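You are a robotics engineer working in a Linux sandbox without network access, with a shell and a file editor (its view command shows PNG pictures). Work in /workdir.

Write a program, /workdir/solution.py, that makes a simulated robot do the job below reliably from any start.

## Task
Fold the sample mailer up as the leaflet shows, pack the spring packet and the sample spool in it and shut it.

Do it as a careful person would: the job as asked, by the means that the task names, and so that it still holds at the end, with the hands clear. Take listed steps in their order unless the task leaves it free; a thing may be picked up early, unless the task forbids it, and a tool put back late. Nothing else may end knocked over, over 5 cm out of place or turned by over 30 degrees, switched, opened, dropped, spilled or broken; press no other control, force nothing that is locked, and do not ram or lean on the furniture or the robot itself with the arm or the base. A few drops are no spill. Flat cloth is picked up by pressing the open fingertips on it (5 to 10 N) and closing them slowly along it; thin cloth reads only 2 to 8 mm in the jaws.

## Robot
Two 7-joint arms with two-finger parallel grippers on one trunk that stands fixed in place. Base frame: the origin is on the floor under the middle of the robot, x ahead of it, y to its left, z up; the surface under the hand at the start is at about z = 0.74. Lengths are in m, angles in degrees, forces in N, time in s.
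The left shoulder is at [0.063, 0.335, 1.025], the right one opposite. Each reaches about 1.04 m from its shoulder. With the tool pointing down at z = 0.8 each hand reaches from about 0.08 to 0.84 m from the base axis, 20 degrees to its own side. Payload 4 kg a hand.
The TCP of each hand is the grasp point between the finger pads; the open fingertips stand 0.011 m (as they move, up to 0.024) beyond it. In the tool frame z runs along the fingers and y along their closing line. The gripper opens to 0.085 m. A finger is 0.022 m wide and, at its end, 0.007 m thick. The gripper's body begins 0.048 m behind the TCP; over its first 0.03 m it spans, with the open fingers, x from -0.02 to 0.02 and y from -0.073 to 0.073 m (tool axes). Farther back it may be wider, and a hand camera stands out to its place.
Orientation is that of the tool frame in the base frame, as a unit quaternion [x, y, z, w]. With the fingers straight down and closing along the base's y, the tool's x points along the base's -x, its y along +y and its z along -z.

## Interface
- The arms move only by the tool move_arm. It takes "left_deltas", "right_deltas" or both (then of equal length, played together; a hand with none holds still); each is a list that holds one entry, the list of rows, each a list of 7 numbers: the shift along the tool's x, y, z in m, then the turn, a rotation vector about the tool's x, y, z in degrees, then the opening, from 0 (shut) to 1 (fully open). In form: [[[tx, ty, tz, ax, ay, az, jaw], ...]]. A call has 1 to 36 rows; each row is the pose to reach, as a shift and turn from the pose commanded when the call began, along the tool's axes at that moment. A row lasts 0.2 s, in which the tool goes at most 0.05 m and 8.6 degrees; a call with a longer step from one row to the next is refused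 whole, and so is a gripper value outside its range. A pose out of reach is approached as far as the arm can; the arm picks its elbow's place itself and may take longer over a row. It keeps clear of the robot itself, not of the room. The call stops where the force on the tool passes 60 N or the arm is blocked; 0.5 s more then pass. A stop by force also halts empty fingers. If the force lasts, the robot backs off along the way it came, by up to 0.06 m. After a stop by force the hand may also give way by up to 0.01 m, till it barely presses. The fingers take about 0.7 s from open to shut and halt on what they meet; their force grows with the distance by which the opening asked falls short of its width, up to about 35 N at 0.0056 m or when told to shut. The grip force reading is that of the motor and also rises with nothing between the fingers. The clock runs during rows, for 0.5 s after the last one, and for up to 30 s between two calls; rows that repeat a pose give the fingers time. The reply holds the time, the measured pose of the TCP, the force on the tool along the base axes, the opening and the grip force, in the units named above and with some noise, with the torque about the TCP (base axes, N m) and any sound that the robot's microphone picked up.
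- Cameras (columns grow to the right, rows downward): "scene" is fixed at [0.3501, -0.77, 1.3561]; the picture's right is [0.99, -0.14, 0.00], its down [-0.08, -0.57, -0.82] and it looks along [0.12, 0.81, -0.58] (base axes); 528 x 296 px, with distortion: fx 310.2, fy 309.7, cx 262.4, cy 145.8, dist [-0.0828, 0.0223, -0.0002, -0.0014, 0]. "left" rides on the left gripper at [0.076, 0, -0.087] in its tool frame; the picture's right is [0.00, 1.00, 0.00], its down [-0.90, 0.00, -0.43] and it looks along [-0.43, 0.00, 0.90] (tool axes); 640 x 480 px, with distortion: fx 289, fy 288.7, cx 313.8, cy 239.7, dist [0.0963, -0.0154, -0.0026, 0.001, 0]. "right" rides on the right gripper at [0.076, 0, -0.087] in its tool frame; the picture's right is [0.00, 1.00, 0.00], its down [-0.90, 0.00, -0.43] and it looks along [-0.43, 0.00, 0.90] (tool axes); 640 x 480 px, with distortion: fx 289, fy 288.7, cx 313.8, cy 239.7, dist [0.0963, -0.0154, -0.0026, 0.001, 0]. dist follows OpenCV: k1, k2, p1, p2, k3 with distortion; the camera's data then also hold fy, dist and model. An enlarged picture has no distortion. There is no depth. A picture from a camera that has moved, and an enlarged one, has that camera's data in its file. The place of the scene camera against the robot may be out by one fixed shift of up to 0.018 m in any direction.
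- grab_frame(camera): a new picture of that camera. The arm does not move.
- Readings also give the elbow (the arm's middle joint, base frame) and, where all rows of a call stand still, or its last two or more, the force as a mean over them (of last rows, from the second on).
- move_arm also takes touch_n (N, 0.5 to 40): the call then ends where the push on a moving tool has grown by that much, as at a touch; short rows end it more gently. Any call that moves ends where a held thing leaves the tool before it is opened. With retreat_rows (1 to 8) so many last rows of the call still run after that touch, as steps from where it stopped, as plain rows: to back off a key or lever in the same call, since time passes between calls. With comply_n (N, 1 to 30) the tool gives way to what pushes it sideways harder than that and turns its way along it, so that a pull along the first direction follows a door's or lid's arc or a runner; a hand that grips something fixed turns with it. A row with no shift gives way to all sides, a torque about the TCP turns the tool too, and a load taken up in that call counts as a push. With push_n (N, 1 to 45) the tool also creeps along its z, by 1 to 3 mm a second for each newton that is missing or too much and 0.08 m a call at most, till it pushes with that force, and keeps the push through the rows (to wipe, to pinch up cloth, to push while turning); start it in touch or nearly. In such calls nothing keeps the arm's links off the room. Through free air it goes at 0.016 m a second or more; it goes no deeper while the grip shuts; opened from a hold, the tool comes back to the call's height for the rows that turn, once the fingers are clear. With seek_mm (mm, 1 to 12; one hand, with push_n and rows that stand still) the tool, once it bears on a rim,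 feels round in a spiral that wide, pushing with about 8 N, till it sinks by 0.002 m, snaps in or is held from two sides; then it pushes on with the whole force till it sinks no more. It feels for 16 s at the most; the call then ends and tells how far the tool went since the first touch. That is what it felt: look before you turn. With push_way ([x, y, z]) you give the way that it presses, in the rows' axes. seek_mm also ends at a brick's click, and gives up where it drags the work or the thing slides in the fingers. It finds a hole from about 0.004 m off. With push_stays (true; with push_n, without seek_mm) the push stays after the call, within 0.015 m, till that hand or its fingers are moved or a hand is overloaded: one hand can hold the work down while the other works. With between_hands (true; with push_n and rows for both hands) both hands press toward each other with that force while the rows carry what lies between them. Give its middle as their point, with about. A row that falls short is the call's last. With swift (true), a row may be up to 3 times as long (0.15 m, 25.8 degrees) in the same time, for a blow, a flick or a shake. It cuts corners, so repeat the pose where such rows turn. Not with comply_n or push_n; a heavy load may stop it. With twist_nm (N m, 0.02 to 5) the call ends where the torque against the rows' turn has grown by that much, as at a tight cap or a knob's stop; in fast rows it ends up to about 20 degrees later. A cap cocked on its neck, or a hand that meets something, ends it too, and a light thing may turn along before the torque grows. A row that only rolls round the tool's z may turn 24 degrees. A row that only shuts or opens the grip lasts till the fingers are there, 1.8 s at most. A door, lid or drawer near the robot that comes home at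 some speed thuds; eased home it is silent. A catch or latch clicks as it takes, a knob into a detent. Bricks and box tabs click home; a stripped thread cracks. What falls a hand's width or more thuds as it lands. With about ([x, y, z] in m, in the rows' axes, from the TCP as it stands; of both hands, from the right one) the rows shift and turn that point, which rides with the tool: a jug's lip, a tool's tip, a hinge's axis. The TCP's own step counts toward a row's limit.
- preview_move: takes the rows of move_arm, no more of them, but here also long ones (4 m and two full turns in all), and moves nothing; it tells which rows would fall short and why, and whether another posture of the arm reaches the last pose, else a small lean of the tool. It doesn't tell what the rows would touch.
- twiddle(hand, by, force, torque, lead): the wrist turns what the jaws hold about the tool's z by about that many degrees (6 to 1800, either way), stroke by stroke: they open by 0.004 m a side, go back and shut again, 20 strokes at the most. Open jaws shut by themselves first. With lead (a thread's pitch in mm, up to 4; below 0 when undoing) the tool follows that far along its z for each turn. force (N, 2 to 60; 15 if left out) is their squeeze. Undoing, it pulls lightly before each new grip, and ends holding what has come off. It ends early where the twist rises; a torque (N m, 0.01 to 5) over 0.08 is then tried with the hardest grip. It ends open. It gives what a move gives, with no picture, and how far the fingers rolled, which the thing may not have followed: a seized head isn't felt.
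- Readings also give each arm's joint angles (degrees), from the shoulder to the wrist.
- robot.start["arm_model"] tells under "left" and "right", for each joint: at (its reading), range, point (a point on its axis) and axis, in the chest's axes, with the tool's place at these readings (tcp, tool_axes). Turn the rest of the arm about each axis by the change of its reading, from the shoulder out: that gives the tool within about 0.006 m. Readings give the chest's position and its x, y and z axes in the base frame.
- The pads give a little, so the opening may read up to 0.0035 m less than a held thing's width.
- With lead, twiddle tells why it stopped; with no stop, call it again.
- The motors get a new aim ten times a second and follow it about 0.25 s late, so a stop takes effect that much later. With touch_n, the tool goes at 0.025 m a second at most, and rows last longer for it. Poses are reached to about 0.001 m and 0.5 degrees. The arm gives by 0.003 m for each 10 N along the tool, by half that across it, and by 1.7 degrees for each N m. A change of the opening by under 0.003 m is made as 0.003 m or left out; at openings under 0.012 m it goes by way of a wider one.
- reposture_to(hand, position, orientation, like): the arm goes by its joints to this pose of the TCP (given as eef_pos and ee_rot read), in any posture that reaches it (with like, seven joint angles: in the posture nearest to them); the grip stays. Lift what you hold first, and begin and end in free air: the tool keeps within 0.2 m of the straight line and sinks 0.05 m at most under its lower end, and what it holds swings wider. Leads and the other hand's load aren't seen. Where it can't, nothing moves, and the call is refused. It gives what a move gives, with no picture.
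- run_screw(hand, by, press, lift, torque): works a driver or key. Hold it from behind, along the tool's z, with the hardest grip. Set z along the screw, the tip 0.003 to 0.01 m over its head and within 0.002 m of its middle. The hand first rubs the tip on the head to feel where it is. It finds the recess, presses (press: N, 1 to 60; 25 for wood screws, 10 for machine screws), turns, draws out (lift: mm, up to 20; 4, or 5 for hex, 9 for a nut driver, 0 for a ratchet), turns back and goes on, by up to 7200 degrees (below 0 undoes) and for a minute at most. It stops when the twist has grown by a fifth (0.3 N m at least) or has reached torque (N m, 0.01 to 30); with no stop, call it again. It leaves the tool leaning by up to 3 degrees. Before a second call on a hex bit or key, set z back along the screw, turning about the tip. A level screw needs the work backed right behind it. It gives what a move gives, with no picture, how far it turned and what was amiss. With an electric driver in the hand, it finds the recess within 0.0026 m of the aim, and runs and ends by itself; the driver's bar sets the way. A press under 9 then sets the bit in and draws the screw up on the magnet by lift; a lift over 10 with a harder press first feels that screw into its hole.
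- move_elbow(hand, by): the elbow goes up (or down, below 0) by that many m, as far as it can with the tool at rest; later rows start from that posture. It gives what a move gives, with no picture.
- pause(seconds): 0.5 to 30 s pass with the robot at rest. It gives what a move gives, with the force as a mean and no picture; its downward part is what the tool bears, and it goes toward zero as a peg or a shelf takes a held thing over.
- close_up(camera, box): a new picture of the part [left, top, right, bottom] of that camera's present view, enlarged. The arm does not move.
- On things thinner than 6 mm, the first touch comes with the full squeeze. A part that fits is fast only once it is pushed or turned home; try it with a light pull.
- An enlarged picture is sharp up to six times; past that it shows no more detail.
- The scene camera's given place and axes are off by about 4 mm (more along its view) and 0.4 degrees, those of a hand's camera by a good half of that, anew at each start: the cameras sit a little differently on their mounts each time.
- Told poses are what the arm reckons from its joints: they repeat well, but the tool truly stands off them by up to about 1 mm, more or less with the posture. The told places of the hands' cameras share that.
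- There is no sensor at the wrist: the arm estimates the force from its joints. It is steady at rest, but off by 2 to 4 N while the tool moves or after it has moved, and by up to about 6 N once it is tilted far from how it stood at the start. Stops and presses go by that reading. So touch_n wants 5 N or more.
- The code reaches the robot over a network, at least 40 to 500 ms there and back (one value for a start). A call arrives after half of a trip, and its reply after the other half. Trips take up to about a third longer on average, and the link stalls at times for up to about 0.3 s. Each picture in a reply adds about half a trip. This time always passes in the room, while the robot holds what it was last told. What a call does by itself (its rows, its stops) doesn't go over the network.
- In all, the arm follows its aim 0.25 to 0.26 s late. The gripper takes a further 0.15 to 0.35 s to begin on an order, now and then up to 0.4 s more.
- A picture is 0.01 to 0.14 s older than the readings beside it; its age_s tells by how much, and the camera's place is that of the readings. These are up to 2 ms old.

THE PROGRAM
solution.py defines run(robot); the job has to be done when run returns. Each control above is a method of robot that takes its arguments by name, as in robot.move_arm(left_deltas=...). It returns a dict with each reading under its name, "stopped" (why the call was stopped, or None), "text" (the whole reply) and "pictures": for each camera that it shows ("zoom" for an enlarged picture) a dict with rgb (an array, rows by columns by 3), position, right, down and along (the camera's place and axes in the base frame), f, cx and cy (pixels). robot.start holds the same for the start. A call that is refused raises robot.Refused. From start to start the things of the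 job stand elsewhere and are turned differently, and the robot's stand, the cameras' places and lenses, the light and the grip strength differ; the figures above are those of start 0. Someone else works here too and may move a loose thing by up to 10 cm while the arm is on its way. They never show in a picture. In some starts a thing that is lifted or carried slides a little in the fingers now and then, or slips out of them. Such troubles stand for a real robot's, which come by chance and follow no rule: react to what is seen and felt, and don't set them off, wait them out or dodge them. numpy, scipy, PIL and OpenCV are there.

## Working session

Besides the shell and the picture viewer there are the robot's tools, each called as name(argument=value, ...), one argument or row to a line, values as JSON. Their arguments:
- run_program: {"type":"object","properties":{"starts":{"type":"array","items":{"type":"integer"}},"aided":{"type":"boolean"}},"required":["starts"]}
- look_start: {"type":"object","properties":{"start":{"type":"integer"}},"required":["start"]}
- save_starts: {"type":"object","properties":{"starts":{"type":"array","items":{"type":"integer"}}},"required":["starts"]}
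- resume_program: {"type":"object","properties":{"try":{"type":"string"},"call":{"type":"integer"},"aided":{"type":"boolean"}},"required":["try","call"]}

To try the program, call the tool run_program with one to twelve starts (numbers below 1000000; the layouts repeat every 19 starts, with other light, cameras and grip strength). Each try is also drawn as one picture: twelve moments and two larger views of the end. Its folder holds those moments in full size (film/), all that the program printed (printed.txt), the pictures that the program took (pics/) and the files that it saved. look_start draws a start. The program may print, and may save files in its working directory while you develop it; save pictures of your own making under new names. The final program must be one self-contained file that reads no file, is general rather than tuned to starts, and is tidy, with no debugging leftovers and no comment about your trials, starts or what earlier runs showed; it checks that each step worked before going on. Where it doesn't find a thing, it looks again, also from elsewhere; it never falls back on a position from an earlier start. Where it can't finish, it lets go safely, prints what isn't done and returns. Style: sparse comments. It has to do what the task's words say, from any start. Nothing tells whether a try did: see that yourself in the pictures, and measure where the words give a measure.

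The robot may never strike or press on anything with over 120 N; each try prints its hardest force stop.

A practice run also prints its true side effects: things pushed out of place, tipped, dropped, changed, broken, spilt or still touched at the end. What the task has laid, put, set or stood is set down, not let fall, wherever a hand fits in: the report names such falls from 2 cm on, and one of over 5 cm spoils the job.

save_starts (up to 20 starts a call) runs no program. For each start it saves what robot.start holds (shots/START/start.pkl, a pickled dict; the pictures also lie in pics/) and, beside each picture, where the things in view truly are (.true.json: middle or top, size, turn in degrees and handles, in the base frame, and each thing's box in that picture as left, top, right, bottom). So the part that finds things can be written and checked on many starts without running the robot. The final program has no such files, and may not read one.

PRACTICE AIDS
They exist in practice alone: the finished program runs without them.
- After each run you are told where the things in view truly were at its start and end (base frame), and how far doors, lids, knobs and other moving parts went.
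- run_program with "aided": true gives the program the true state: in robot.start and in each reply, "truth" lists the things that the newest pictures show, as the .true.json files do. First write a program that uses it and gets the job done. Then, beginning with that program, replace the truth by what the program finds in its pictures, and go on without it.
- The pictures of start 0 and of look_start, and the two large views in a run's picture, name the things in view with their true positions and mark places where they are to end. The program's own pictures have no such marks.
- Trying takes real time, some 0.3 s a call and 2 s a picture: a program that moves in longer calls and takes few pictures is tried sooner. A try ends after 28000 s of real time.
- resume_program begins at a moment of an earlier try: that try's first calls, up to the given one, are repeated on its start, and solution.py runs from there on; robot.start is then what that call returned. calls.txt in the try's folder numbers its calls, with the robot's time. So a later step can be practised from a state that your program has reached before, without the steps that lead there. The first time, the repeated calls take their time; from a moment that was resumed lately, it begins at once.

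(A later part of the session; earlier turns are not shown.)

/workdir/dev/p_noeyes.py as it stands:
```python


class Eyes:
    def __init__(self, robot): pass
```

```bash
cd /workdir/dev; cat aid.py e14.py; cat last.sh; cat t6.py; cat flt.sh
```

```text
import builtins, pickle
def print(*a, **k):
    with open('log.txt', 'a') as f: builtins.print(*a, file=f, **k)
np.set_printoptions(precision=1, suppress=True, linewidth=200)
SHORT = {'front wall':'F','back wall':'B','left front ear':'lfe','right front ear':'rfe','left back ear':'lbe','right back ear':'rbe','left outer wall':'lO','left wall top':'lT','left inner wall':'lI','right outer wall':'rO','right wall top':'rT','right inner wall':'rI','lid':'L','left lid wing':'lW','right lid wing':'rW','tuck flap':'K'}
PANEL_OF = {k: k.replace(' wall', '').replace('lid wing', 'wing').replace(' flap', '') for k in SHORT}
def things(r): return {t['name']: t for t in r.get('truth', [])}
def true_place(r):
    th = things(r); m = th['sample mailer']; T = lambda p: complex(-p[1], p[0]) * 1000
    P, Q = [0], [T(m['centre'])]
    for k, v in {'front wall':-56.5j,'back wall':56.5j,'left outer wall':-93.3,'right outer wall':93.3}.items():
        if 'sample mailer '+k in th: P.append(v); Q.append(T(th['sample mailer '+k]['pivot']))
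    for s, n in ((1,'right'),(-1,'left')):
        if abs(th.get(f'sample mailer {n} outer wall',{'now':9})['now']) < 2:
            for k, v in (('wall top',156.3),('inner wall',163.2)):
                if f'sample mailer {n} {k}' in th: P.append(s*v); Q.append(T(th[f'sample mailer {n} {k}']['pivot']))
    P, Q = np.array(P), np.array(Q); a = m['yaw'] + 90
    if len(P) > 3: a += np.clip(wrap(np.degrees(np.angle(((Q-Q.mean())*(P-P.mean()).conj()).sum())) - a), -.5, .5)
    c = Q.mean() - P.mean() * np.exp(1j*np.radians(a))
    return np.array([c.real, c.imag, wrap(a)])
class Spy:
    def __init__(self, robot): self.r = robot; self.start = robot.start; self.Refused = robot.Refused
    def __getattr__(self, n):
        def f(**k):
            out = getattr(self.r, n)(**k)
            odd = [l[:230] for l in out['text'].split('\n') if re.search('sound|reach|heard|stopped|limit|short|click|thud', l)]
            if odd: print('   !', out.get('time'), *odd)
            return out
        return f
class Noted(Job):
    was = {}
    def __init__(self, robot): super().__init__(Spy(robot))
    def note(self, tag):
        L = self.arms.reply; th = things(L); I = lambda v: ' '.join(str(int(round(x))) for x in v)
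        now = {v: th['sample mailer '+k]['now'] for k, v in SHORT.items() if 'sample mailer '+k in th}
        new = {k: v for k, v in now.items() if abs(v - self.was.get(k, 0)) > 0.9}; self.was.update(new)
        s = ' '.join(f"{k}={v:.0f}" for k, v in new.items())
        lim = [(h, I(L[h + '_joint angles'])) for h in ('left', 'right') if (np.abs(L[h + '_joint angles']) > [168, 119, 168, 140, 168, 110, 168]).any()]
        print(f"{tag} t={L['time']:.0f}", s, *(('off', true_place(L) - self.place, 'tilt %d' % th['sample mailer']['tilt'] if th['sample mailer']['tilt'] else '') if 'sample mailer' in th and self.place is not None else ()), 'FL', I(self.arms.force(LEFT)), 'FR', I(self.arms.force(RIGHT)), *lim, 'g %.1f %.1f' % (self.arms.gap(LEFT), self.arms.gap(RIGHT)))
class Aid(Noted):
    count = 0
    def shoot(self, kind, hands, panels=()):
        th = things(self.arms.reply); pics = []
        for h in hands:
            r = self.arms.robot.grab_frame(camera=NAME[h]); th.update(things(r)); pics.append(r['pictures'][NAME[h]])
        self.arms.reply['truth'] = list(th.values()); Aid.count += 1
        place = true_place(self.arms.reply) if 'sample mailer' in th else self.place
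        pickle.dump(dict(kind=kind, pics=pics, truth=th, guess=self.place, angles=dict(self.angles), panels=panels, place=place, hands=list(hands), reply={k: v for k, v in self.arms.reply.items() if k != 'pictures'}), open('look_%02d.pkl' % Aid.count, 'wb'))
        return th, place
    def look(self, hands, panels=()):
        import sys
        th, self.place = self.shoot(sys._getframe(1).f_code.co_name, hands, panels)
        for k, v in PANEL_OF.items():
            if v in panels:
                if 'sample mailer ' + k in th: self.angles[v] = th['sample mailer ' + k]['now']
                elif SHORT[k] in self.was: self.angles[v] = min(90, self.was[SHORT[k]]); print('   unseen', v)
        for n in WIDTH:
            if n in th: self.items[n] = np.array([-1000 * th[n]['centre'][1], 1000 * th[n]['centre'][0], th[n]['yaw'] + 90])
    def confirm(self, *hands):
        th, place = self.shoot('confirm', hands)
        if not self.near(place, 8, 4): raise Upset('moved')


def run(robot):
    S = Aid(robot)
    try:
        S.clear_table(); S.lay_across(); S.calibrate(); S.survey_across(); S.raise_walls(); S.side_walls(); S.pack(); S.fold_flaps(); S.shut(); S.note('DONE')
    except Failed as e: print('FAILED', e)
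#!/bin/bash
# last.sh [first line] [width] : logs of the newest run
n=$(ls /workdir/runs | tail -1 | cut -d_ -f1)
for d in /workdir/runs/${n}_*; do echo "== $(basename $d)"; cat $d/log.txt $d/printed.txt 2>/dev/null | grep -v '^$' | grep -v 'left the tool' | tail -n +${1:-1} | cut -c1-${2:-170}; done
exec(open('sim.py').read())
S=Sim(mu_card=0.6,mu_pad=0.9,box=(0.5,0.06,152),packet=(0.43,-0.32,64),spool=(0.4,0.337,0))
S.clear_table(); S.lay_across(); S.calibrate(); S.survey_across(); S.note('cal'); S.keep('flat'); S.raise_walls(); S.keep('walls'); S.side_walls(); S.keep('two'); S.pack(); S.keep('packed'); S.fold_flaps(); S.keep('wings'); S.close_lid(0)
#!/bin/bash
sed -E 's/(.[OIT]\/..e|base\/.I):[0-9]+ //g' | cut -c1-200
```

```bash
cd /workdir/dev; cat p_arms.py p_model.py p_noeyes.py p_fold.py aid.py e14.py > ../solution.py; python3 -c "import ast;ast.parse(open('../solution.py').read())"
```

```text
(no output)
```

run_program(
  starts=[2,9,5,17],
  aided=true,
)

```text
start 2: the program ran to its end; ended at 611 s after 236 calls; force stops 0; side effects: none; picture: runs/041_start2/film.png
truly, at the start (base frame, m): sample mailer middle [0.361, -0.114, 0.741], turned -79.0 degrees; spring packet middle [0.561, -0.376, 0.749], turned 77.0 degrees; sample mailer inside top [0.365, -0.113, 0.743], turned -79.0 degrees; sample spool middle [0.584, 0.118, 0.749], turned -2.0 degrees; sample mailer right inner wall middle [0.398, -0.305, 0.741], turned to 0.0 degrees (shut 90.0, open 0.0); sample mailer right wall top middle [0.391, -0.271, 0.741], turned to 0.0 degrees (shut 90.0, open 0.0); sample mailer right outer wall middle [0.385, -0.237, 0.741], turned to -0.0 degrees (shut 90.0, open 0.0); sample mailer left back ear middle [0.424,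 0.015, 0.741], turned to 0.0 degrees (shut 90.0, open 0.0); sample mailer left lid wing middle [0.512, 0.022, 0.741], turned to 0.0 degrees (shut 90.0, open 0.0); sample mailer right back ear middle [0.468, -0.21, 0.741], turned to 0.0 degrees (shut 90.0, open 0.0); sample mailer left inner wall middle [0.324, 0.076, 0.741], turned to 0.0 degrees (shut 90.0, open 0.0); sample mailer left wall top middle [0.33, 0.043, 0.741], turned to 0.0 degrees (shut 90.0, open 0.0); sample mailer right front ear middle [0.298, -0.243, 0.741], turned to -0.0 degrees (shut 90.0, open 0.0); sample mailer left outer wall middle [0.337, 0.009, 0.741], turned to -0.0 degrees (shut 90.0, open 0.0); sample mailer back wall middle [0.447, -0.097, 0.741], turned to -0.0 degrees (shut 90.0, open 0.0); sample mailer lid middle [0.532, -0.081, 0.741], turned to -0.0 degrees (shut 90.0, open 0.0)
truly, at the end (base frame, m): sample mailer right wall top middle [0.507, -0.092, 0.805], turned to 87.0 degrees (shut 90.0, open 0.0); sample mailer left wall top middle [0.503, 0.088, 0.805], turned to 89.0 degrees (shut 90.0, open 0.0); sample mailer right outer wall middle [0.507, -0.095, 0.773], turned to 89.6 degrees (shut 90.0, open 0.0); sample mailer left outer wall middle [0.503, 0.092, 0.773], turned to 89.6 degrees (shut 90.0, open 0.0); sample mailer right inner wall middle [0.507, -0.088, 0.774], turned to 92.4 degrees (shut 90.0, open 0.0); sample mailer left inner wall middle [0.503, 0.085, 0.774], turned to 90.4 degrees (shut 90.0, open 0.0); sample mailer right lid wing middle [0.508, -0.079, 0.779], turned to 101.1 degrees (shut 90.0, open 0.0); sample mailer left lid wing middle [0.504, 0.076, 0.779], turned to 101.0 degrees (shut 90.0, open 0.0); sample mailer lid middle [0.506,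 -0.002, 0.802], turned to 91.5 degrees (shut 90.0, open 0.0); sample mailer front wall middle [0.448, -0.003, 0.773], turned to 89.3 degrees (shut 90.0, open 0.0); sample mailer tuck flap middle [0.451, -0.003, 0.772], turned to 88.1 degrees (shut 90.0, open 0.0); sample mailer back wall middle [0.561, 0.0, 0.773], turned to 90.9 degrees (shut 90.0, open 0.0); leaflet middle [0.832, -0.135, 0.873], turned -81.0 degrees
truly, parts that move: sample mailer right inner wall turns from 90 (shut) to 0 (open) degrees: 0 at the start, 0 to 108.5 on the way, 92.4 at the end; sample mailer right wall top turns from 90 (shut) to 0 (open) degrees: 0 at the start, -0.1 to 99.3 on the way, 87 at the end; sample mailer right outer wall turns from 90 (shut) to 0 (open) degrees: -0 at the start, -0 to 90.4 on the way, 89.6 at the end; sample mailer left back ear turns from 90 (shut) to 0 (open) degrees: 0 at the start, -34.9 to 160.9 on the way, 89.5 at the end; sample mailer left lid wing turns from 90 (shut) to 0 (open) degrees: 0 at the start, -0.1 to 172 on the way, 101 at the end; sample mailer right back ear turns from 90 (shut) to 0 (open) degrees: 0 at the start, -34.9 to 162.9 on the way, 89.5 at the end; sample mailer left inner wall turns from 90 (shut) to 0 (open) degrees: 0 at the start, 0 to 98.6 on the way, 90.4 at the end; sample mailer left wall top turns from 90 (shut) to 0 (open) degrees: 0 at the start, 0 to 98.7 on the way, 89 at the end

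start 9: the program ran to its end; ended at 560 s after 204 calls; force stops 0; side effects: none; picture: runs/041_start9/film.png
truly, at the start (base frame, m): sample mailer middle [0.615, -0.087, 0.741], turned 114.0 degrees; spring packet middle [0.459, -0.356, 0.749], turned -21.0 degrees; sample mailer inside top [0.611, -0.089, 0.743], turned 114.0 degrees; sample spool middle [0.446, 0.083, 0.749], turned -117.0 degrees; sample mailer left lid wing middle [0.497, -0.254, 0.741], turned to 0.0 degrees (shut 90.0, open 0.0); sample mailer left back ear middle [0.582, -0.227, 0.741], turned to 0.0 degrees (shut 90.0, open 0.0); sample mailer left inner wall middle [0.693, -0.265, 0.741], turned to 0.0 degrees (shut 90.0, open 0.0); sample mailer left wall top middle [0.679, -0.233, 0.741], turned to 0.0 degrees (shut 90.0, open 0.0); sample mailer left outer wall middle [0.665, -0.201, 0.741], turned to -0.0 degrees (shut 90.0, open 0.0); sample mailer lid middle [0.455, -0.158, 0.741], turned to -0.0 degrees (shut 90.0, open 0.0); sample mailer tuck flap middle [0.379, -0.191, 0.741], turned to -0.0 degrees (shut 90.0, open 0.0); sample mailer back wall middle [0.534, -0.123, 0.741], turned to -0.0 degrees (shut 90.0, open 0.0); sample mailer right inner wall middle [0.536, 0.09, 0.741], turned to 0.0 degrees (shut 90.0, open 0.0); sample mailer right wall top middle [0.55, 0.059, 0.741], turned to 0.0 degrees (shut 90.0, open 0.0); sample mailer right back ear middle [0.489, -0.017, 0.741], turned to 0.0 degrees (shut 90.0, open 0.0); sample mailer right outer wall middle [0.564, 0.027, 0.741], turned to -0.0 degrees (shut 90.0, open 0.0)
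truly, at the end (base frame, m): sample mailer left wall top middle [0.502, 0.089, 0.805], turned to 86.8 degrees (shut 90.0, open 0.0); sample mailer right wall top middle [0.508, -0.091, 0.805], turned to 87.0 degrees (shut 90.0, open 0.0); sample mailer left outer wall middle [0.502, 0.092, 0.773], turned to 89.6 degrees (shut 90.0, open 0.0); sample mailer right outer wall middle [0.508, -0.095, 0.773], turned to 89.6 degrees (shut 90.0, open 0.0); sample mailer left inner wall middle [0.502, 0.085, 0.774], turned to 92.5 degrees (shut 90.0, open 0.0); sample mailer right inner wall middle [0.508, -0.088, 0.774], turned to 92.4 degrees (shut 90.0, open 0.0); sample mailer left lid wing middle [0.503, 0.076, 0.779], turned to 101.1 degrees (shut 90.0, open 0.0); sample mailer right lid wing middle [0.509, -0.079, 0.779], turned to 101.1 degrees (shut 90.0, open 0.0); sample mailer lid middle [0.505, -0.001, 0.802], turned to 91.3 degrees (shut 90.0, open 0.0); sample mailer front wall middle [0.448, -0.003, 0.773], turned to 89.3 degrees (shut 90.0, open 0.0); sample mailer tuck flap middle [0.451, -0.003, 0.772], turned to 88.2 degrees (shut 90.0, open 0.0); sample mailer back wall middle [0.561, 0.001, 0.773], turned to 91.1 degrees (shut 90.0, open 0.0)
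truly, parts that move: sample mailer left lid wing turns from 90 (shut) to 0 (open) degrees: 0 at the start, -0.7 to 172 on the way, 101.1 at the end; sample mailer left back ear turns from 90 (shut) to 0 (open) degrees: 0 at the start, -34.1 to 170.2 on the way, 89.5 at the end; sample mailer left inner wall turns from 90 (shut) to 0 (open) degrees: 0 at the start, 0 to 108.8 on the way, 92.5 at the end; sample mailer left wall top turns from 90 (shut) to 0 (open) degrees: 0 at the start, -0.1 to 99.1 on the way, 86.8 at the end; sample mailer left outer wall turns from 90 (shut) to 0 (open) degrees: -0 at the start, -0 to 90.4 on the way, 89.6 at the end; sample mailer lid turns from 90 (shut) to 0 (open) degrees: -0 at the start, -1.3 to 91.3 on the way, 91.3 at the end; sample mailer tuck flap turns from 90 (shut) to 0 (open) degrees: -0 at the start, -0 to 105.9 on the way, 88.2 at the end; sample mailer back wall turns from 90 (shut) to 0 (open) degrees: -0 at the start, -0 to 149.6 on the way, 91.1 at the end

start 5: the program ran to its end; ended at 594 s after 201 calls; force stops 0; side effects: none; picture: runs/041_start5/film.png
truly, at the start (base frame, m): sample mailer middle [0.534, 0.087, 0.741], turned -46.0 degrees; spring packet middle [0.685, -0.292, 0.749], turned -98.0 degrees; sample mailer inside top [0.537, 0.09, 0.743], turned -46.0 degrees; sample spool middle [0.635, 0.423, 0.749], turned 23.0 degrees; sample mailer right front ear middle [0.551, -0.056, 0.741], turned to -0.0 degrees (shut 90.0, open 0.0); sample mailer right outer wall middle [0.621, -0.003, 0.741], turned to -0.0 degrees (shut 90.0, open 0.0); sample mailer right wall top middle [0.645, -0.028, 0.741], turned to 0.0 degrees (shut 90.0, open 0.0); sample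 mailer front wall middle [0.471, 0.026, 0.741], turned to 0.0 degrees (shut 90.0, open 0.0); sample mailer right inner wall middle [0.669, -0.052, 0.741], turned to 0.0 degrees (shut 90.0, open 0.0); sample mailer right back ear middle [0.676, 0.065, 0.741], turned to 0.0 degrees (shut 90.0, open 0.0); sample mailer left back ear middle [0.516, 0.23, 0.741], turned to 0.0 degrees (shut 90.0, open 0.0); sample mailer left inner wall middle [0.399, 0.227, 0.741], turned to 0.0 degrees (shut 90.0, open 0.0); sample mailer left wall top middle [0.423, 0.202, 0.741], turned to 0.0 degrees (shut 90.0, open 0.0); sample mailer left outer wall middle [0.447, 0.177, 0.741], turned to -0.0 degrees (shut 90.0, open 0.0); sample mailer left lid wing middle [0.586, 0.284, 0.741], turned to 0.0 degrees (shut 90.0, open 0.0); sample mailer left front ear middle [0.392, 0.11, 0.741], turned to -0.0 degrees (shut 90.0, open 0.0)
truly, at the end (base frame, m): sample mailer middle [0.509, -0.001, 0.741], turned -83.0 degrees; spring packet middle [0.516, -0.038, 0.752], turned 6.0 degrees; sample mailer inside top [0.513, 0.0, 0.743], turned -83.0 degrees; sample spool middle [0.508, 0.032, 0.752], turned -91.0 degrees; sample mailer left lid wing middle [0.496, 0.079, 0.817], turned to 93.7 degrees (shut 90.0, open 0.0); sample mailer left wall top middle [0.498, 0.089, 0.805], turned to 86.2 degrees (shut 90.0, open 0.0); sample mailer right lid wing middle [0.515, -0.078, 0.818], turned to 101.2 degrees (shut 90.0, open 0.0); sample mailer right wall top middle [0.52, -0.09, 0.805], turned to 86.3 degrees (shut 90.0, open 0.0); sample mailer left outer wall middle [0.498, 0.092, 0.773], turned to 89.6 degrees (shut 90.0, open 0.0); sample mailer left inner wall middle [0.499, 0.085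, 0.774], turned to 93.2 degrees (shut 90.0, open 0.0); sample mailer right outer wall middle [0.52, -0.094, 0.773], turned to 89.6 degrees (shut 90.0, open 0.0); sample mailer tuck flap middle [0.447, -0.008, 0.862], turned to 45.6 degrees (shut 90.0, open 0.0); sample mailer right inner wall middle [0.519, -0.087, 0.774], turned to 93.0 degrees (shut 90.0, open 0.0); sample mailer lid middle [0.519, 0.0, 0.836], turned to 53.7 degrees (shut 90.0, open 0.0); sample mailer front wall middle [0.453, -0.008, 0.773], turned to 91.0 degrees (shut 90.0, open 0.0); sample mailer back wall middle [0.564, 0.006, 0.773], turned to 91.2 degrees (shut 90.0, open 0.0)
truly, parts that move: sample mailer right front ear turns from 90 (shut) to 0 (open) degrees: -0 at the start, -32.5 to 166.8 on the way, 89.5 at the end; sample mailer right outer wall turns from 90 (shut) to 0 (open) degrees: -0 at the start, -0 to 90.4 on the way, 89.6 at the end; sample mailer right wall top turns from 90 (shut) to 0 (open) degrees: 0 at the start, -0.2 to 99.4 on the way, 86.3 at the end; sample mailer front wall turns from 90 (shut) to 0 (open) degrees: 0 at the start, 0 to 148.1 on the way, 91 at the end; sample mailer right inner wall turns from 90 (shut) to 0 (open) degrees: 0 at the start, 0 to 108.4 on the way, 93 at the end; sample mailer right back ear turns from 90 (shut) to 0 (open) degrees: 0 at the start, -35.6 to 162.4 on the way, 89.5 at the end; sample mailer left back ear turns from 90 (shut) to 0 (open) degrees: 0 at the start, -35.6 to 159.9 on the way, 89.5 at the end; sample mailer left inner wall turns from 90 (shut) to 0 (open) degrees: 0 at the start, 0 to 108.1 on the way, 93.2 at the end

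start 17: the program ran to its end; ended at 666 s after 207 calls; force stops 0; side effects: none; picture: runs/041_start17/film.png
truly, at the start (base frame, m): sample mailer middle [0.588, 0.039, 0.741], turned 169.0 degrees; spring packet middle [0.689, -0.233, 0.749], turned -4.0 degrees; sample mailer inside top [0.587, 0.036, 0.743], turned 169.0 degrees; sample spool middle [0.466, 0.236, 0.749], turned 41.0 degrees; sample mailer right front ear middle [0.492, 0.147, 0.741], turned to -0.0 degrees (shut 90.0, open 0.0); sample mailer front wall middle [0.605, 0.125, 0.741], turned to 0.0 degrees (shut 90.0, open 0.0); sample mailer right outer wall middle [0.465, 0.064, 0.741], turned to -0.0 degrees (shut 90.0, open 0.0); sample mailer right wall top middle [0.431, 0.071, 0.741], turned to 0.0 degrees (shut 90.0, open 0.0); sample mailer left front ear middle [0.718, 0.102, 0.741], turned to -0.0 degrees (shut 90.0, open 0.0); sample mailer right inner wall middle [0.398, 0.077, 0.741], turned to 0.0 degrees (shut 90.0, open 0.0); sample mailer left outer wall middle [0.711, 0.015, 0.741], turned to -0.0 degrees (shut 90.0, open 0.0); sample mailer right back ear middle [0.458, -0.023, 0.741], turned to 0.0 degrees (shut 90.0, open 0.0); sample mailer back wall middle [0.571, -0.047, 0.741], turned to -0.0 degrees (shut 90.0, open 0.0); sample mailer left wall top middle [0.745, 0.008, 0.741], turned to 0.0 degrees (shut 90.0, open 0.0)
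truly, at the end (base frame, m): sample mailer right wall top middle [0.505, -0.092, 0.805], turned to 86.7 degrees (shut 90.0, open 0.0); sample mailer left wall top middle [0.501, 0.088, 0.805], turned to 87.6 degrees (shut 90.0, open 0.0); sample mailer right outer wall middle [0.505, -0.095, 0.773], turned to 89.6 degrees (shut 90.0, open 0.0); sample mailer left outer wall middle [0.501, 0.092, 0.773], turned to 89.6 degrees (shut 90.0, open 0.0); sample mailer right inner wall middle [0.504, -0.088, 0.774], turned to 92.6 degrees (shut 90.0, open 0.0); sample mailer left inner wall middle [0.501, 0.084, 0.774], turned to 91.7 degrees (shut 90.0, open 0.0); sample mailer right lid wing middle [0.505, -0.079, 0.779], turned to 101.8 degrees (shut 90.0, open 0.0); sample mailer left lid wing middle [0.503, 0.075, 0.779], turned to 101.4 degrees (shut 90.0, open 0.0); sample mailer lid middle [0.503, -0.002, 0.802], turned to 91.5 degrees (shut 90.0, open 0.0); sample mailer front wall middle [0.446, -0.003, 0.773], turned to 89.4 degrees (shut 90.0, open 0.0); sample mailer tuck flap middle [0.449, -0.003, 0.772], turned to 88.1 degrees (shut 90.0, open 0.0); sample mailer back wall middle [0.559, -0.001, 0.773], turned to 90.9 degrees (shut 90.0, open 0.0)
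truly, parts that move: sample mailer right front ear turns from 90 (shut) to 0 (open) degrees: -0 at the start, -35.7 to 163.6 on the way, 89.5 at the end; sample mailer front wall turns from 90 (shut) to 0 (open) degrees: 0 at the start, 0 to 148.8 on the way, 89.4 at the end; sample mailer right outer wall turns from 90 (shut) to 0 (open) degrees: -0 at the start, -0.1 to 90.4 on the way, 89.6 at the end; sample mailer right wall top turns from 90 (shut) to 0 (open) degrees: 0 at the start, 0 to 98.9 on the way, 86.7 at the end; sample mailer left front ear turns from 90 (shut) to 0 (open) degrees: -0 at the start, -35.7 to 165.9 on the way, 89.5 at the end; sample mailer right inner wall turns from 90 (shut) to 0 (open) degrees: 0 at the start, 0 to 108.1 on the way, 92.6 at the end; sample mailer left outer wall turns from 90 (shut) to 0 (open) degrees: -0 at the start, -0 to 90.4 on the way, 89.6 at the end; sample mailer right back ear turns from 90 (shut) to 0 (open) degrees: 0 at the start, -28.5 to 164.6 on the way, 89.5 at the end
```

```bash
cd /workdir; cp dev/p_fold.py dev/p_fold_v4.py; for s in 5 2; do echo == $s; grep -v '^$' runs/041_start$s/log.txt | grep -v 'left the tool' | cut -c1-170; done
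```

```text
== 5
picked t=25  off [0. 0. 0.]  FL 0 0 -1 FR 0 0 -2 g 85.0 41.1
turned t=54 lO=-1 off [-0.6 -0.5 -0.3]  FL 0 0 1 FR -2 0 1 g 0.0 0.0
lifted t=83 F=23 off [0.9 0.5 0.2]  FL -13 -6 44 FR 1 0 2 g 85.0 0.0
over t=100 F=148 lfe=-32 rfe=-32 off [1.5 1.2 0.4]  FL -11 -5 43 FR 6 -2 6 g 85.0 0.0
front t=104 F=88 lfe=-16 rfe=-16 off [1.8 1.2 0.5]  FL -11 -5 43 FR -2 1 -1 g 85.0 0.0
tuck t=121 K=24 off [-2.3  0.7  0. ]  FL 1 -2 0 FR 17 -2 46 g 0.0 85.0
pinched t=128 K=90 off [-2.3  0.7  0. ]  FL -4 1 0 FR 16 -2 46 g 2.9 85.0
raised t=136 B=42 L=3 K=44 off [-0.8  2.   0.2]  FL 6 0 -5 FR 4 -7 37 g 3.3 85.0
over t=176 B=150 lbe=-36 rbe=-36 L=1 K=39 off [0.2 2.2 0.5]  FL -1 -1 10 FR 4 -10 38 g 0.0 85.0
back t=179 B=90 lbe=-18 rbe=-18 off [0.2 2.2 0.5]  FL 2 -2 -2 FR 4 -10 38 g 0.0 85.0
taken t=204 F=87 B=84 lO=-0 off [ 2.9 -1.5 -0.4]  FL -1 -3 -3 FR -1 3 2 g 85.0 2.9
   unseen left back ear
ear t=212 lbe=160 L=0 off [0.3 0.  0. ]  FL 0 -1 -2 FR -2 0 2 g 12.1 2.9
ear t=222 B=82 lfe=166 lbe=84 off [-1.  -1.4  0.5]  FL 0 -2 -2 FR -2 1 4 g 12.1 3.3
under t=233 F=76 lfe=89 rbe=-16 lO=2 rO=1 off [-2.3 -0.5 -0.1] tilt 12 FL 1 -1 0 FR -2 0 -1 g 0.0 2.9
   unseen left outer
under t=247 rbe=-15 lO=28 lT=1 lI=1 off [-2.1 -1.5 -0. ] tilt 12 FL -1 -1 -2 FR -1 1 -1 g 0.0 2.9
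   unseen left outer
square t=263 F=87 B=87 off [ 0.1 -0.   0. ]  FL 0 -2 -1 FR -1 -2 2 g 39.6 2.9
flat t=272 B=86 lfe=90 lbe=90 lO=90 lT=99 lI=12 off [ 0.1  0.1 -0. ]  FL 1 -2 4 FR -2 0 0 g 45.1 2.9
down t=276 lI=57 off [ 0.1 -0.3  0.1]  FL -1 0 2 FR -1 0 2 g 33.7 2.9
seat t=279 lT=70 lI=108 off [-0.1 -1.9  0.6]  FL 0 2 2 FR 0 -1 -1 g 12.3 3.3
seat t=291  off [-1.8 -3.1  1.1]  FL -2 4 2 FR 2 -4 2 g 12.1 3.3
seat t=293 lT=75 lI=105 off [-1.4 -2.5  0.5]  FL -3 4 2 FR 3 -3 1 g 9.2 3.3
   ! 301.8 heard: click, click
seat t=304 B=88 lT=87 lI=92 off [-0.9  1.5 -0.1]  FL 2 1 0 FR -2 2 0 g 10.8 2.9
let go t=306 lO=90 off [-0.6  1.5 -0.2]  FL 1 1 -1 FR -1 2 -1 g 26.8 2.9
   unseen left outer
taken t=322 lI=93 off [-1.4  0.8 -0.1]  FL 0 -1 -1 FR -1 1 0 g 9.2 24.4
   unseen right back ear
ear t=335 rbe=162 off [-0.1  1.2  0.9]  FL 0 1 0 FR -2 -1 0 g 9.2 12.3
ear t=344 rfe=167 rbe=87 off [ 0.  -1.4 -0.2]  FL 1 -2 -1 FR -1 1 1 g 9.2 12.1
under t=355  off [-2.3  0.  -0.5] tilt 9 FL 0 1 1 FR -1 0 0 g 9.2 0.0
   unseen right outer
under t=370 rO=28 rT=1 rI=1 off [-1.7  0.1 -0. ] tilt 9 FL 0 1 0 FR 0 -1 -1 g 9.2 0.0
   unseen right outer
square t=385  off [0.3 0.1 0.3]  FL 0 0 0 FR -2 2 -1 g 9.2 40.5
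flat t=395 rfe=90 rbe=90 rO=90 rT=99 rI=12 off [ 0.  -0.7  0.1]  FL -1 1 0 FR 0 1 4 g 9.2 45.1
down t=398 rI=57 off [0.  0.1 0.1]  FL 0 1 0 FR 0 1 3 g 9.2 33.7
seat t=401 rT=70 rI=108 off [ 0.2 -1.9 -0.5]  FL -1 -2 0 FR -2 4 3 g 9.2 12.3
seat t=411 F=88 off [-0.2 -8.  -2.9]  FL -1 -5 0 FR 1 6 1 g 9.9 12.1
seat t=413 rT=73 off [ 0.4 -6.7 -2.3]  FL 0 -4 1 FR 1 6 6 g 9.7 9.7
seat t=423 rT=86 rI=93 off [0.  0.1 0.1]  FL -2 0 0 FR 0 1 0 g 9.2 10.8
let go t=426  off [0.7 0.6 0.4]  FL 0 0 0 FR -2 -2 0 g 9.2 27.3
   unseen right outer
   unseen back
   unseen lid
picked t=448 B=89 lT=86 off [ 0.1 -0.1 -0.1]  FL 2 -2 0 FR -2 0 0 g 85.0 41.1
lowered t=459  off [ 0.  -0.1  0.1]  FL 2 -1 0 FR -2 -1 -1 g 85.0 41.1
   unseen back
   unseen lid
picked t=474  off [0. 0. 0.]  FL -3 1 0 FR -1 0 1 g 51.7 85.0
lowered t=485  off [ 0.1 -0.1 -0.1]  FL 0 2 -1 FR 0 0 1 g 51.7 85.0
   unseen back
   unseen lid
taken t=499 F=90 off [-0.1 -1.4 -0.2]  FL 2 0 0 FR -2 2 0 g 85.0 3.3
wing t=511 lW=172 off [ 1.4  0.5 -0.1]  FL 1 -2 -2 FR -1 3 3 g 6.8 2.9
taken t=526 lW=94 off [ 0.1 -2.6 -0.3]  FL 1 -2 -1 FR -1 2 1 g 2.9 24.0
wing t=542 rW=172 off [-0.6  0.9  0.5]  FL 0 -2 -2 FR 0 1 -2 g 2.9 7.3
tuck t=554 L=4 rW=101 K=102 off [ 0.  -0.6 -0.2]  FL 0 -1 -2 FR -4 2 2 g 2.9 0.0
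half t=566 L=34 K=91 off [ 0.  -0.2  0.1]  FL 0 -2 -1 FR -1 3 2 g 2.9 65.1
edge t=572 B=91 L=59 K=102 off [0.9 7.  2.1]  FL 1 -1 0 FR -2 4 10 g 0.0 52.8
in t=574  off [0.9 7.  2.1]  FL 2 -1 0 FR -3 6 18 g 0.0 56.3
held t=580 L=72 K=58 off [ 0.8 11.4  7. ]  FL 1 -1 1 FR -1 2 1 g 0.0 85.0
pressed t=589 F=91 L=87 K=31 off [ 0.8 11.4  7. ]  FL -2 -6 20 FR 0 3 2 g 0.0 85.0
   unseen lid
DONE t=593 K=46 off [0. 0. 0.]  FL 2 -1 -2 FR -1 2 0 g 85.0 85.0
== 2
picked t=22  off [0. 0. 0.]  FL -1 1 0 FR 0 0 -1 g 85.0 41.1
picked t=34  off [-0.  -0.1 -0. ]  FL 0 2 0 FR -1 -1 0 g 51.1 82.9
turned t=59  off [-0.4 -0.2  0.2]  FL 0 0 0 FR -1 0 0 g 0.0 0.0
lifted t=85 F=24 off [ 0.   0.1 -0. ]  FL -11 -4 44 FR 0 0 2 g 85.0 0.0
over t=102 F=147 lfe=-28 rfe=-28 off [ 0.2  0.1 -0.3]  FL -11 -4 43 FR 5 -3 8 g 85.0 0.0
front t=105 F=88 lfe=-13 rfe=-13 off [ 0.2  0.1 -0.3]  FL -11 -4 43 FR -2 0 1 g 85.0 0.0
tuck t=120 K=24 off [-0.6  0.4 -0.2]  FL 1 1 1 FR 13 -6 43 g 0.0 85.0
pinched t=127 K=90 off [-0.6  0.4 -0.2]  FL -4 0 0 FR 13 -6 43 g 3.3 85.0
raised t=135 B=42 L=3 K=44 off [0.  1.8 0. ]  FL 6 1 -5 FR 1 -6 33 g 3.0 85.0
over t=174 B=150 lbe=-35 rbe=-35 L=1 K=39 off [0.9 2.7 0.6]  FL 0 0 10 FR 4 -8 34 g 0.0 85.0
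back t=177 B=90 lbe=-17 rbe=-17 off [0.9 2.7 0.6]  FL 2 1 0 FR 4 -8 34 g 0.0 85.0
taken t=200 B=85 off [ 0.2 -1.4 -0.2]  FL 1 -3 1 FR -2 -2 1 g 85.0 3.0
   unseen left back ear
ear t=208 B=83 lbe=161 off [ 0.2  1.  -0. ]  FL 2 -2 1 FR -3 -1 3 g 11.8 3.0
ear t=217 B=80 lfe=162 lbe=86 off [-0.6 -0.2  0.5]  FL 0 0 3 FR -3 -3 3 g 12.6 3.3
under t=227 F=76 lfe=86 rbe=-16 lO=2 rO=1 off [-2.  -0.6 -0.2] tilt 12 FL 1 -1 1 FR -2 -2 1 g 0.0 3.0
   unseen left outer
under t=240 rbe=-14 lO=28 lT=1 lI=1 off [-2.3 -0.8  0. ] tilt 12 FL 2 0 0 FR -2 -2 1 g 0.0 3.0
   unseen left outer
square t=255 F=87 B=86 off [ 0.6  0.1 -0.1]  FL 1 -1 1 FR -3 -1 1 g 40.7 3.0
flat t=264 lfe=90 lbe=90 lO=90 lT=99 lI=11 off [ 0.8  0.3 -0.2]  FL 3 1 6 FR -2 -1 -1 g 45.5 3.0
down t=267 lI=58 off [ 0.1 -0.1  0.1]  FL -1 1 2 FR -3 -2 1 g 33.3 3.0
seat t=271 B=88 lT=81 lI=99 off [ 0.6  0.1 -0.3]  FL 1 2 0 FR -2 -2 1 g 10.7 3.0
seat t=281 F=88 lO=90 lT=89 lI=90 off [ 0.1  0.3 -0.1] tilt 1 FL 0 0 1 FR -2 -3 1 g 10.7 3.0
let go t=283  off [ 0.1  0.3 -0.1] tilt 1 FL 0 0 1 FR -2 -3 1 g 26.6 3.0
   unseen left outer
taken t=298 lI=91 off [ 0.4 -0.4 -0.4] tilt 1 FL 0 1 1 FR -2 -2 1 g 9.2 24.1
   unseen right back ear
ear t=311 rbe=163 off [0.3 2.2 1. ] tilt 1 FL 0 2 2 FR -3 -7 2 g 9.2 12.6
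ear t=320 rfe=168 rbe=86 off [ 0.6 -0.3 -0.2] tilt 1 FL 0 0 2 FR -4 -5 2 g 9.2 11.8
under t=330  off [-2.8 -0.6 -0.3] tilt 9 FL 0 0 0 FR -2 -6 1 g 9.2 0.0
   unseen right outer
under t=343 B=88 rO=28 rT=1 rI=1 off [-1.8 -0.7 -0.3] tilt 9 FL 1 1 0 FR -3 -6 2 g 9.2 0.0
   unseen right outer
square t=357  off [0. 0. 0.] tilt 1 FL 1 0 1 FR -2 -6 2 g 9.2 40.0
flat t=366 rfe=90 rbe=90 rO=90 rT=99 rI=10 off [-0.1 -0.6  0.1]  FL 1 0 1 FR -2 -1 6 g 9.2 45.5
down t=370 rI=58 off [-0.1 -0.1  0.3] tilt 1 FL 2 0 0 FR -3 0 2 g 9.2 33.3
seat t=373 rT=70 rI=108 off [-0.4 -1.6 -0.5]  FL 1 -1 1 FR -2 2 3 g 9.6 11.8
seat t=383  off [-0.2 -8.9 -3.4]  FL -3 -4 3 FR 0 5 4 g 10.0 12.6
seat t=385 rT=74 rI=107 off [ 0.3 -8.3 -2.6]  FL -2 -5 1 FR 0 7 4 g 10.0 10.0
   ! 393.1 heard: click, click
seat t=395 rT=87 rI=92 off [-0.7 -1.1 -0.2]  FL 0 -1 1 FR 0 2 -1 g 9.2 10.7
let go t=397  off [-0.3 -0.6  0.1]  FL 1 1 1 FR -1 1 -1 g 9.2 26.6
   unseen right outer
   unseen back
picked t=417 F=89 off [-0.  -0.1 -0.1]  FL 1 0 1 FR 0 1 0 g 85.0 41.4
lowered t=426  off [-0.1 -0.1  0.1]  FL 1 0 1 FR -2 1 0 g 85.0 41.4
   unseen back
picked t=439  off [-0.1 -0.1  0.1]  FL 0 0 2 FR -2 0 1 g 51.4 85.0
   unseen back
picked t=457  off [-0.1 -0.1  0.1]  FL 0 0 4 FR -2 -2 1 g 51.1 85.0
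UPSET nothing between the fingers t=466  off [0. 0. 0.]  FL 0 0 2 FR -2 -2 1 g 48.5 85.0
   unseen back
picked t=480  off [-0.1 -0.1  0.1]  FL 1 1 -1 FR -1 -1 2 g 51.4 85.0
   unseen back
picked t=497  off [-0.2 -0.2  0. ]  FL 1 -1 1 FR -1 0 2 g 51.1 85.0
lowered t=507  off [-0.  -0.1 -0.1]  FL -1 0 0 FR -1 0 2 g 51.1 85.0
   unseen back
taken t=520  off [ 0.2  0.3 -0.1]  FL -1 0 -1 FR -2 -5 3 g 85.0 3.3
wing t=535 L=-0 lW=172 off [ 1.   0.7 -1.1]  FL 2 -2 3 FR -2 -4 2 g 7.0 3.0
taken t=548 lW=101 off [ 0.7 -1.1  0. ]  FL 0 -2 2 FR -1 -4 3 g 3.0 24.1
wing t=563 rW=172 off [-0.6  1.7  1.1]  FL 0 0 2 FR -3 -8 3 g 3.0 7.0
tuck t=574 L=4 rW=101 K=102 off [ 0.  -0.6 -0.2]  FL 0 0 1 FR -5 -6 4 g 3.0 0.0
half t=586 L=34 K=91 off [0.  0.1 0.1]  FL -1 -1 1 FR -4 -8 5 g 3.0 67.0
edge t=593 B=91 L=61 K=107 off [1.6 5.9 1.6]  FL 2 0 2 FR -3 -8 6 g 0.0 50.3
in t=594 L=66 K=104 off [1.6 6.7 1.6]  FL 2 0 2 FR -2 -6 6 g 0.0 53.6
held t=599 L=71 K=103 off [1.5 6.6 1.6]  FL 2 0 4 FR -2 -5 2 g 0.0 85.0
pressed t=607 L=92 K=88 off [1.5 6.6 1.6]  FL 1 -2 9 FR -2 -5 2 g 0.0 85.0
   unseen lid
   unseen tuck
DONE t=610  off [0. 0. 0.]  FL 2 -2 2 FR -2 -4 2 g 85.0 85.0
```

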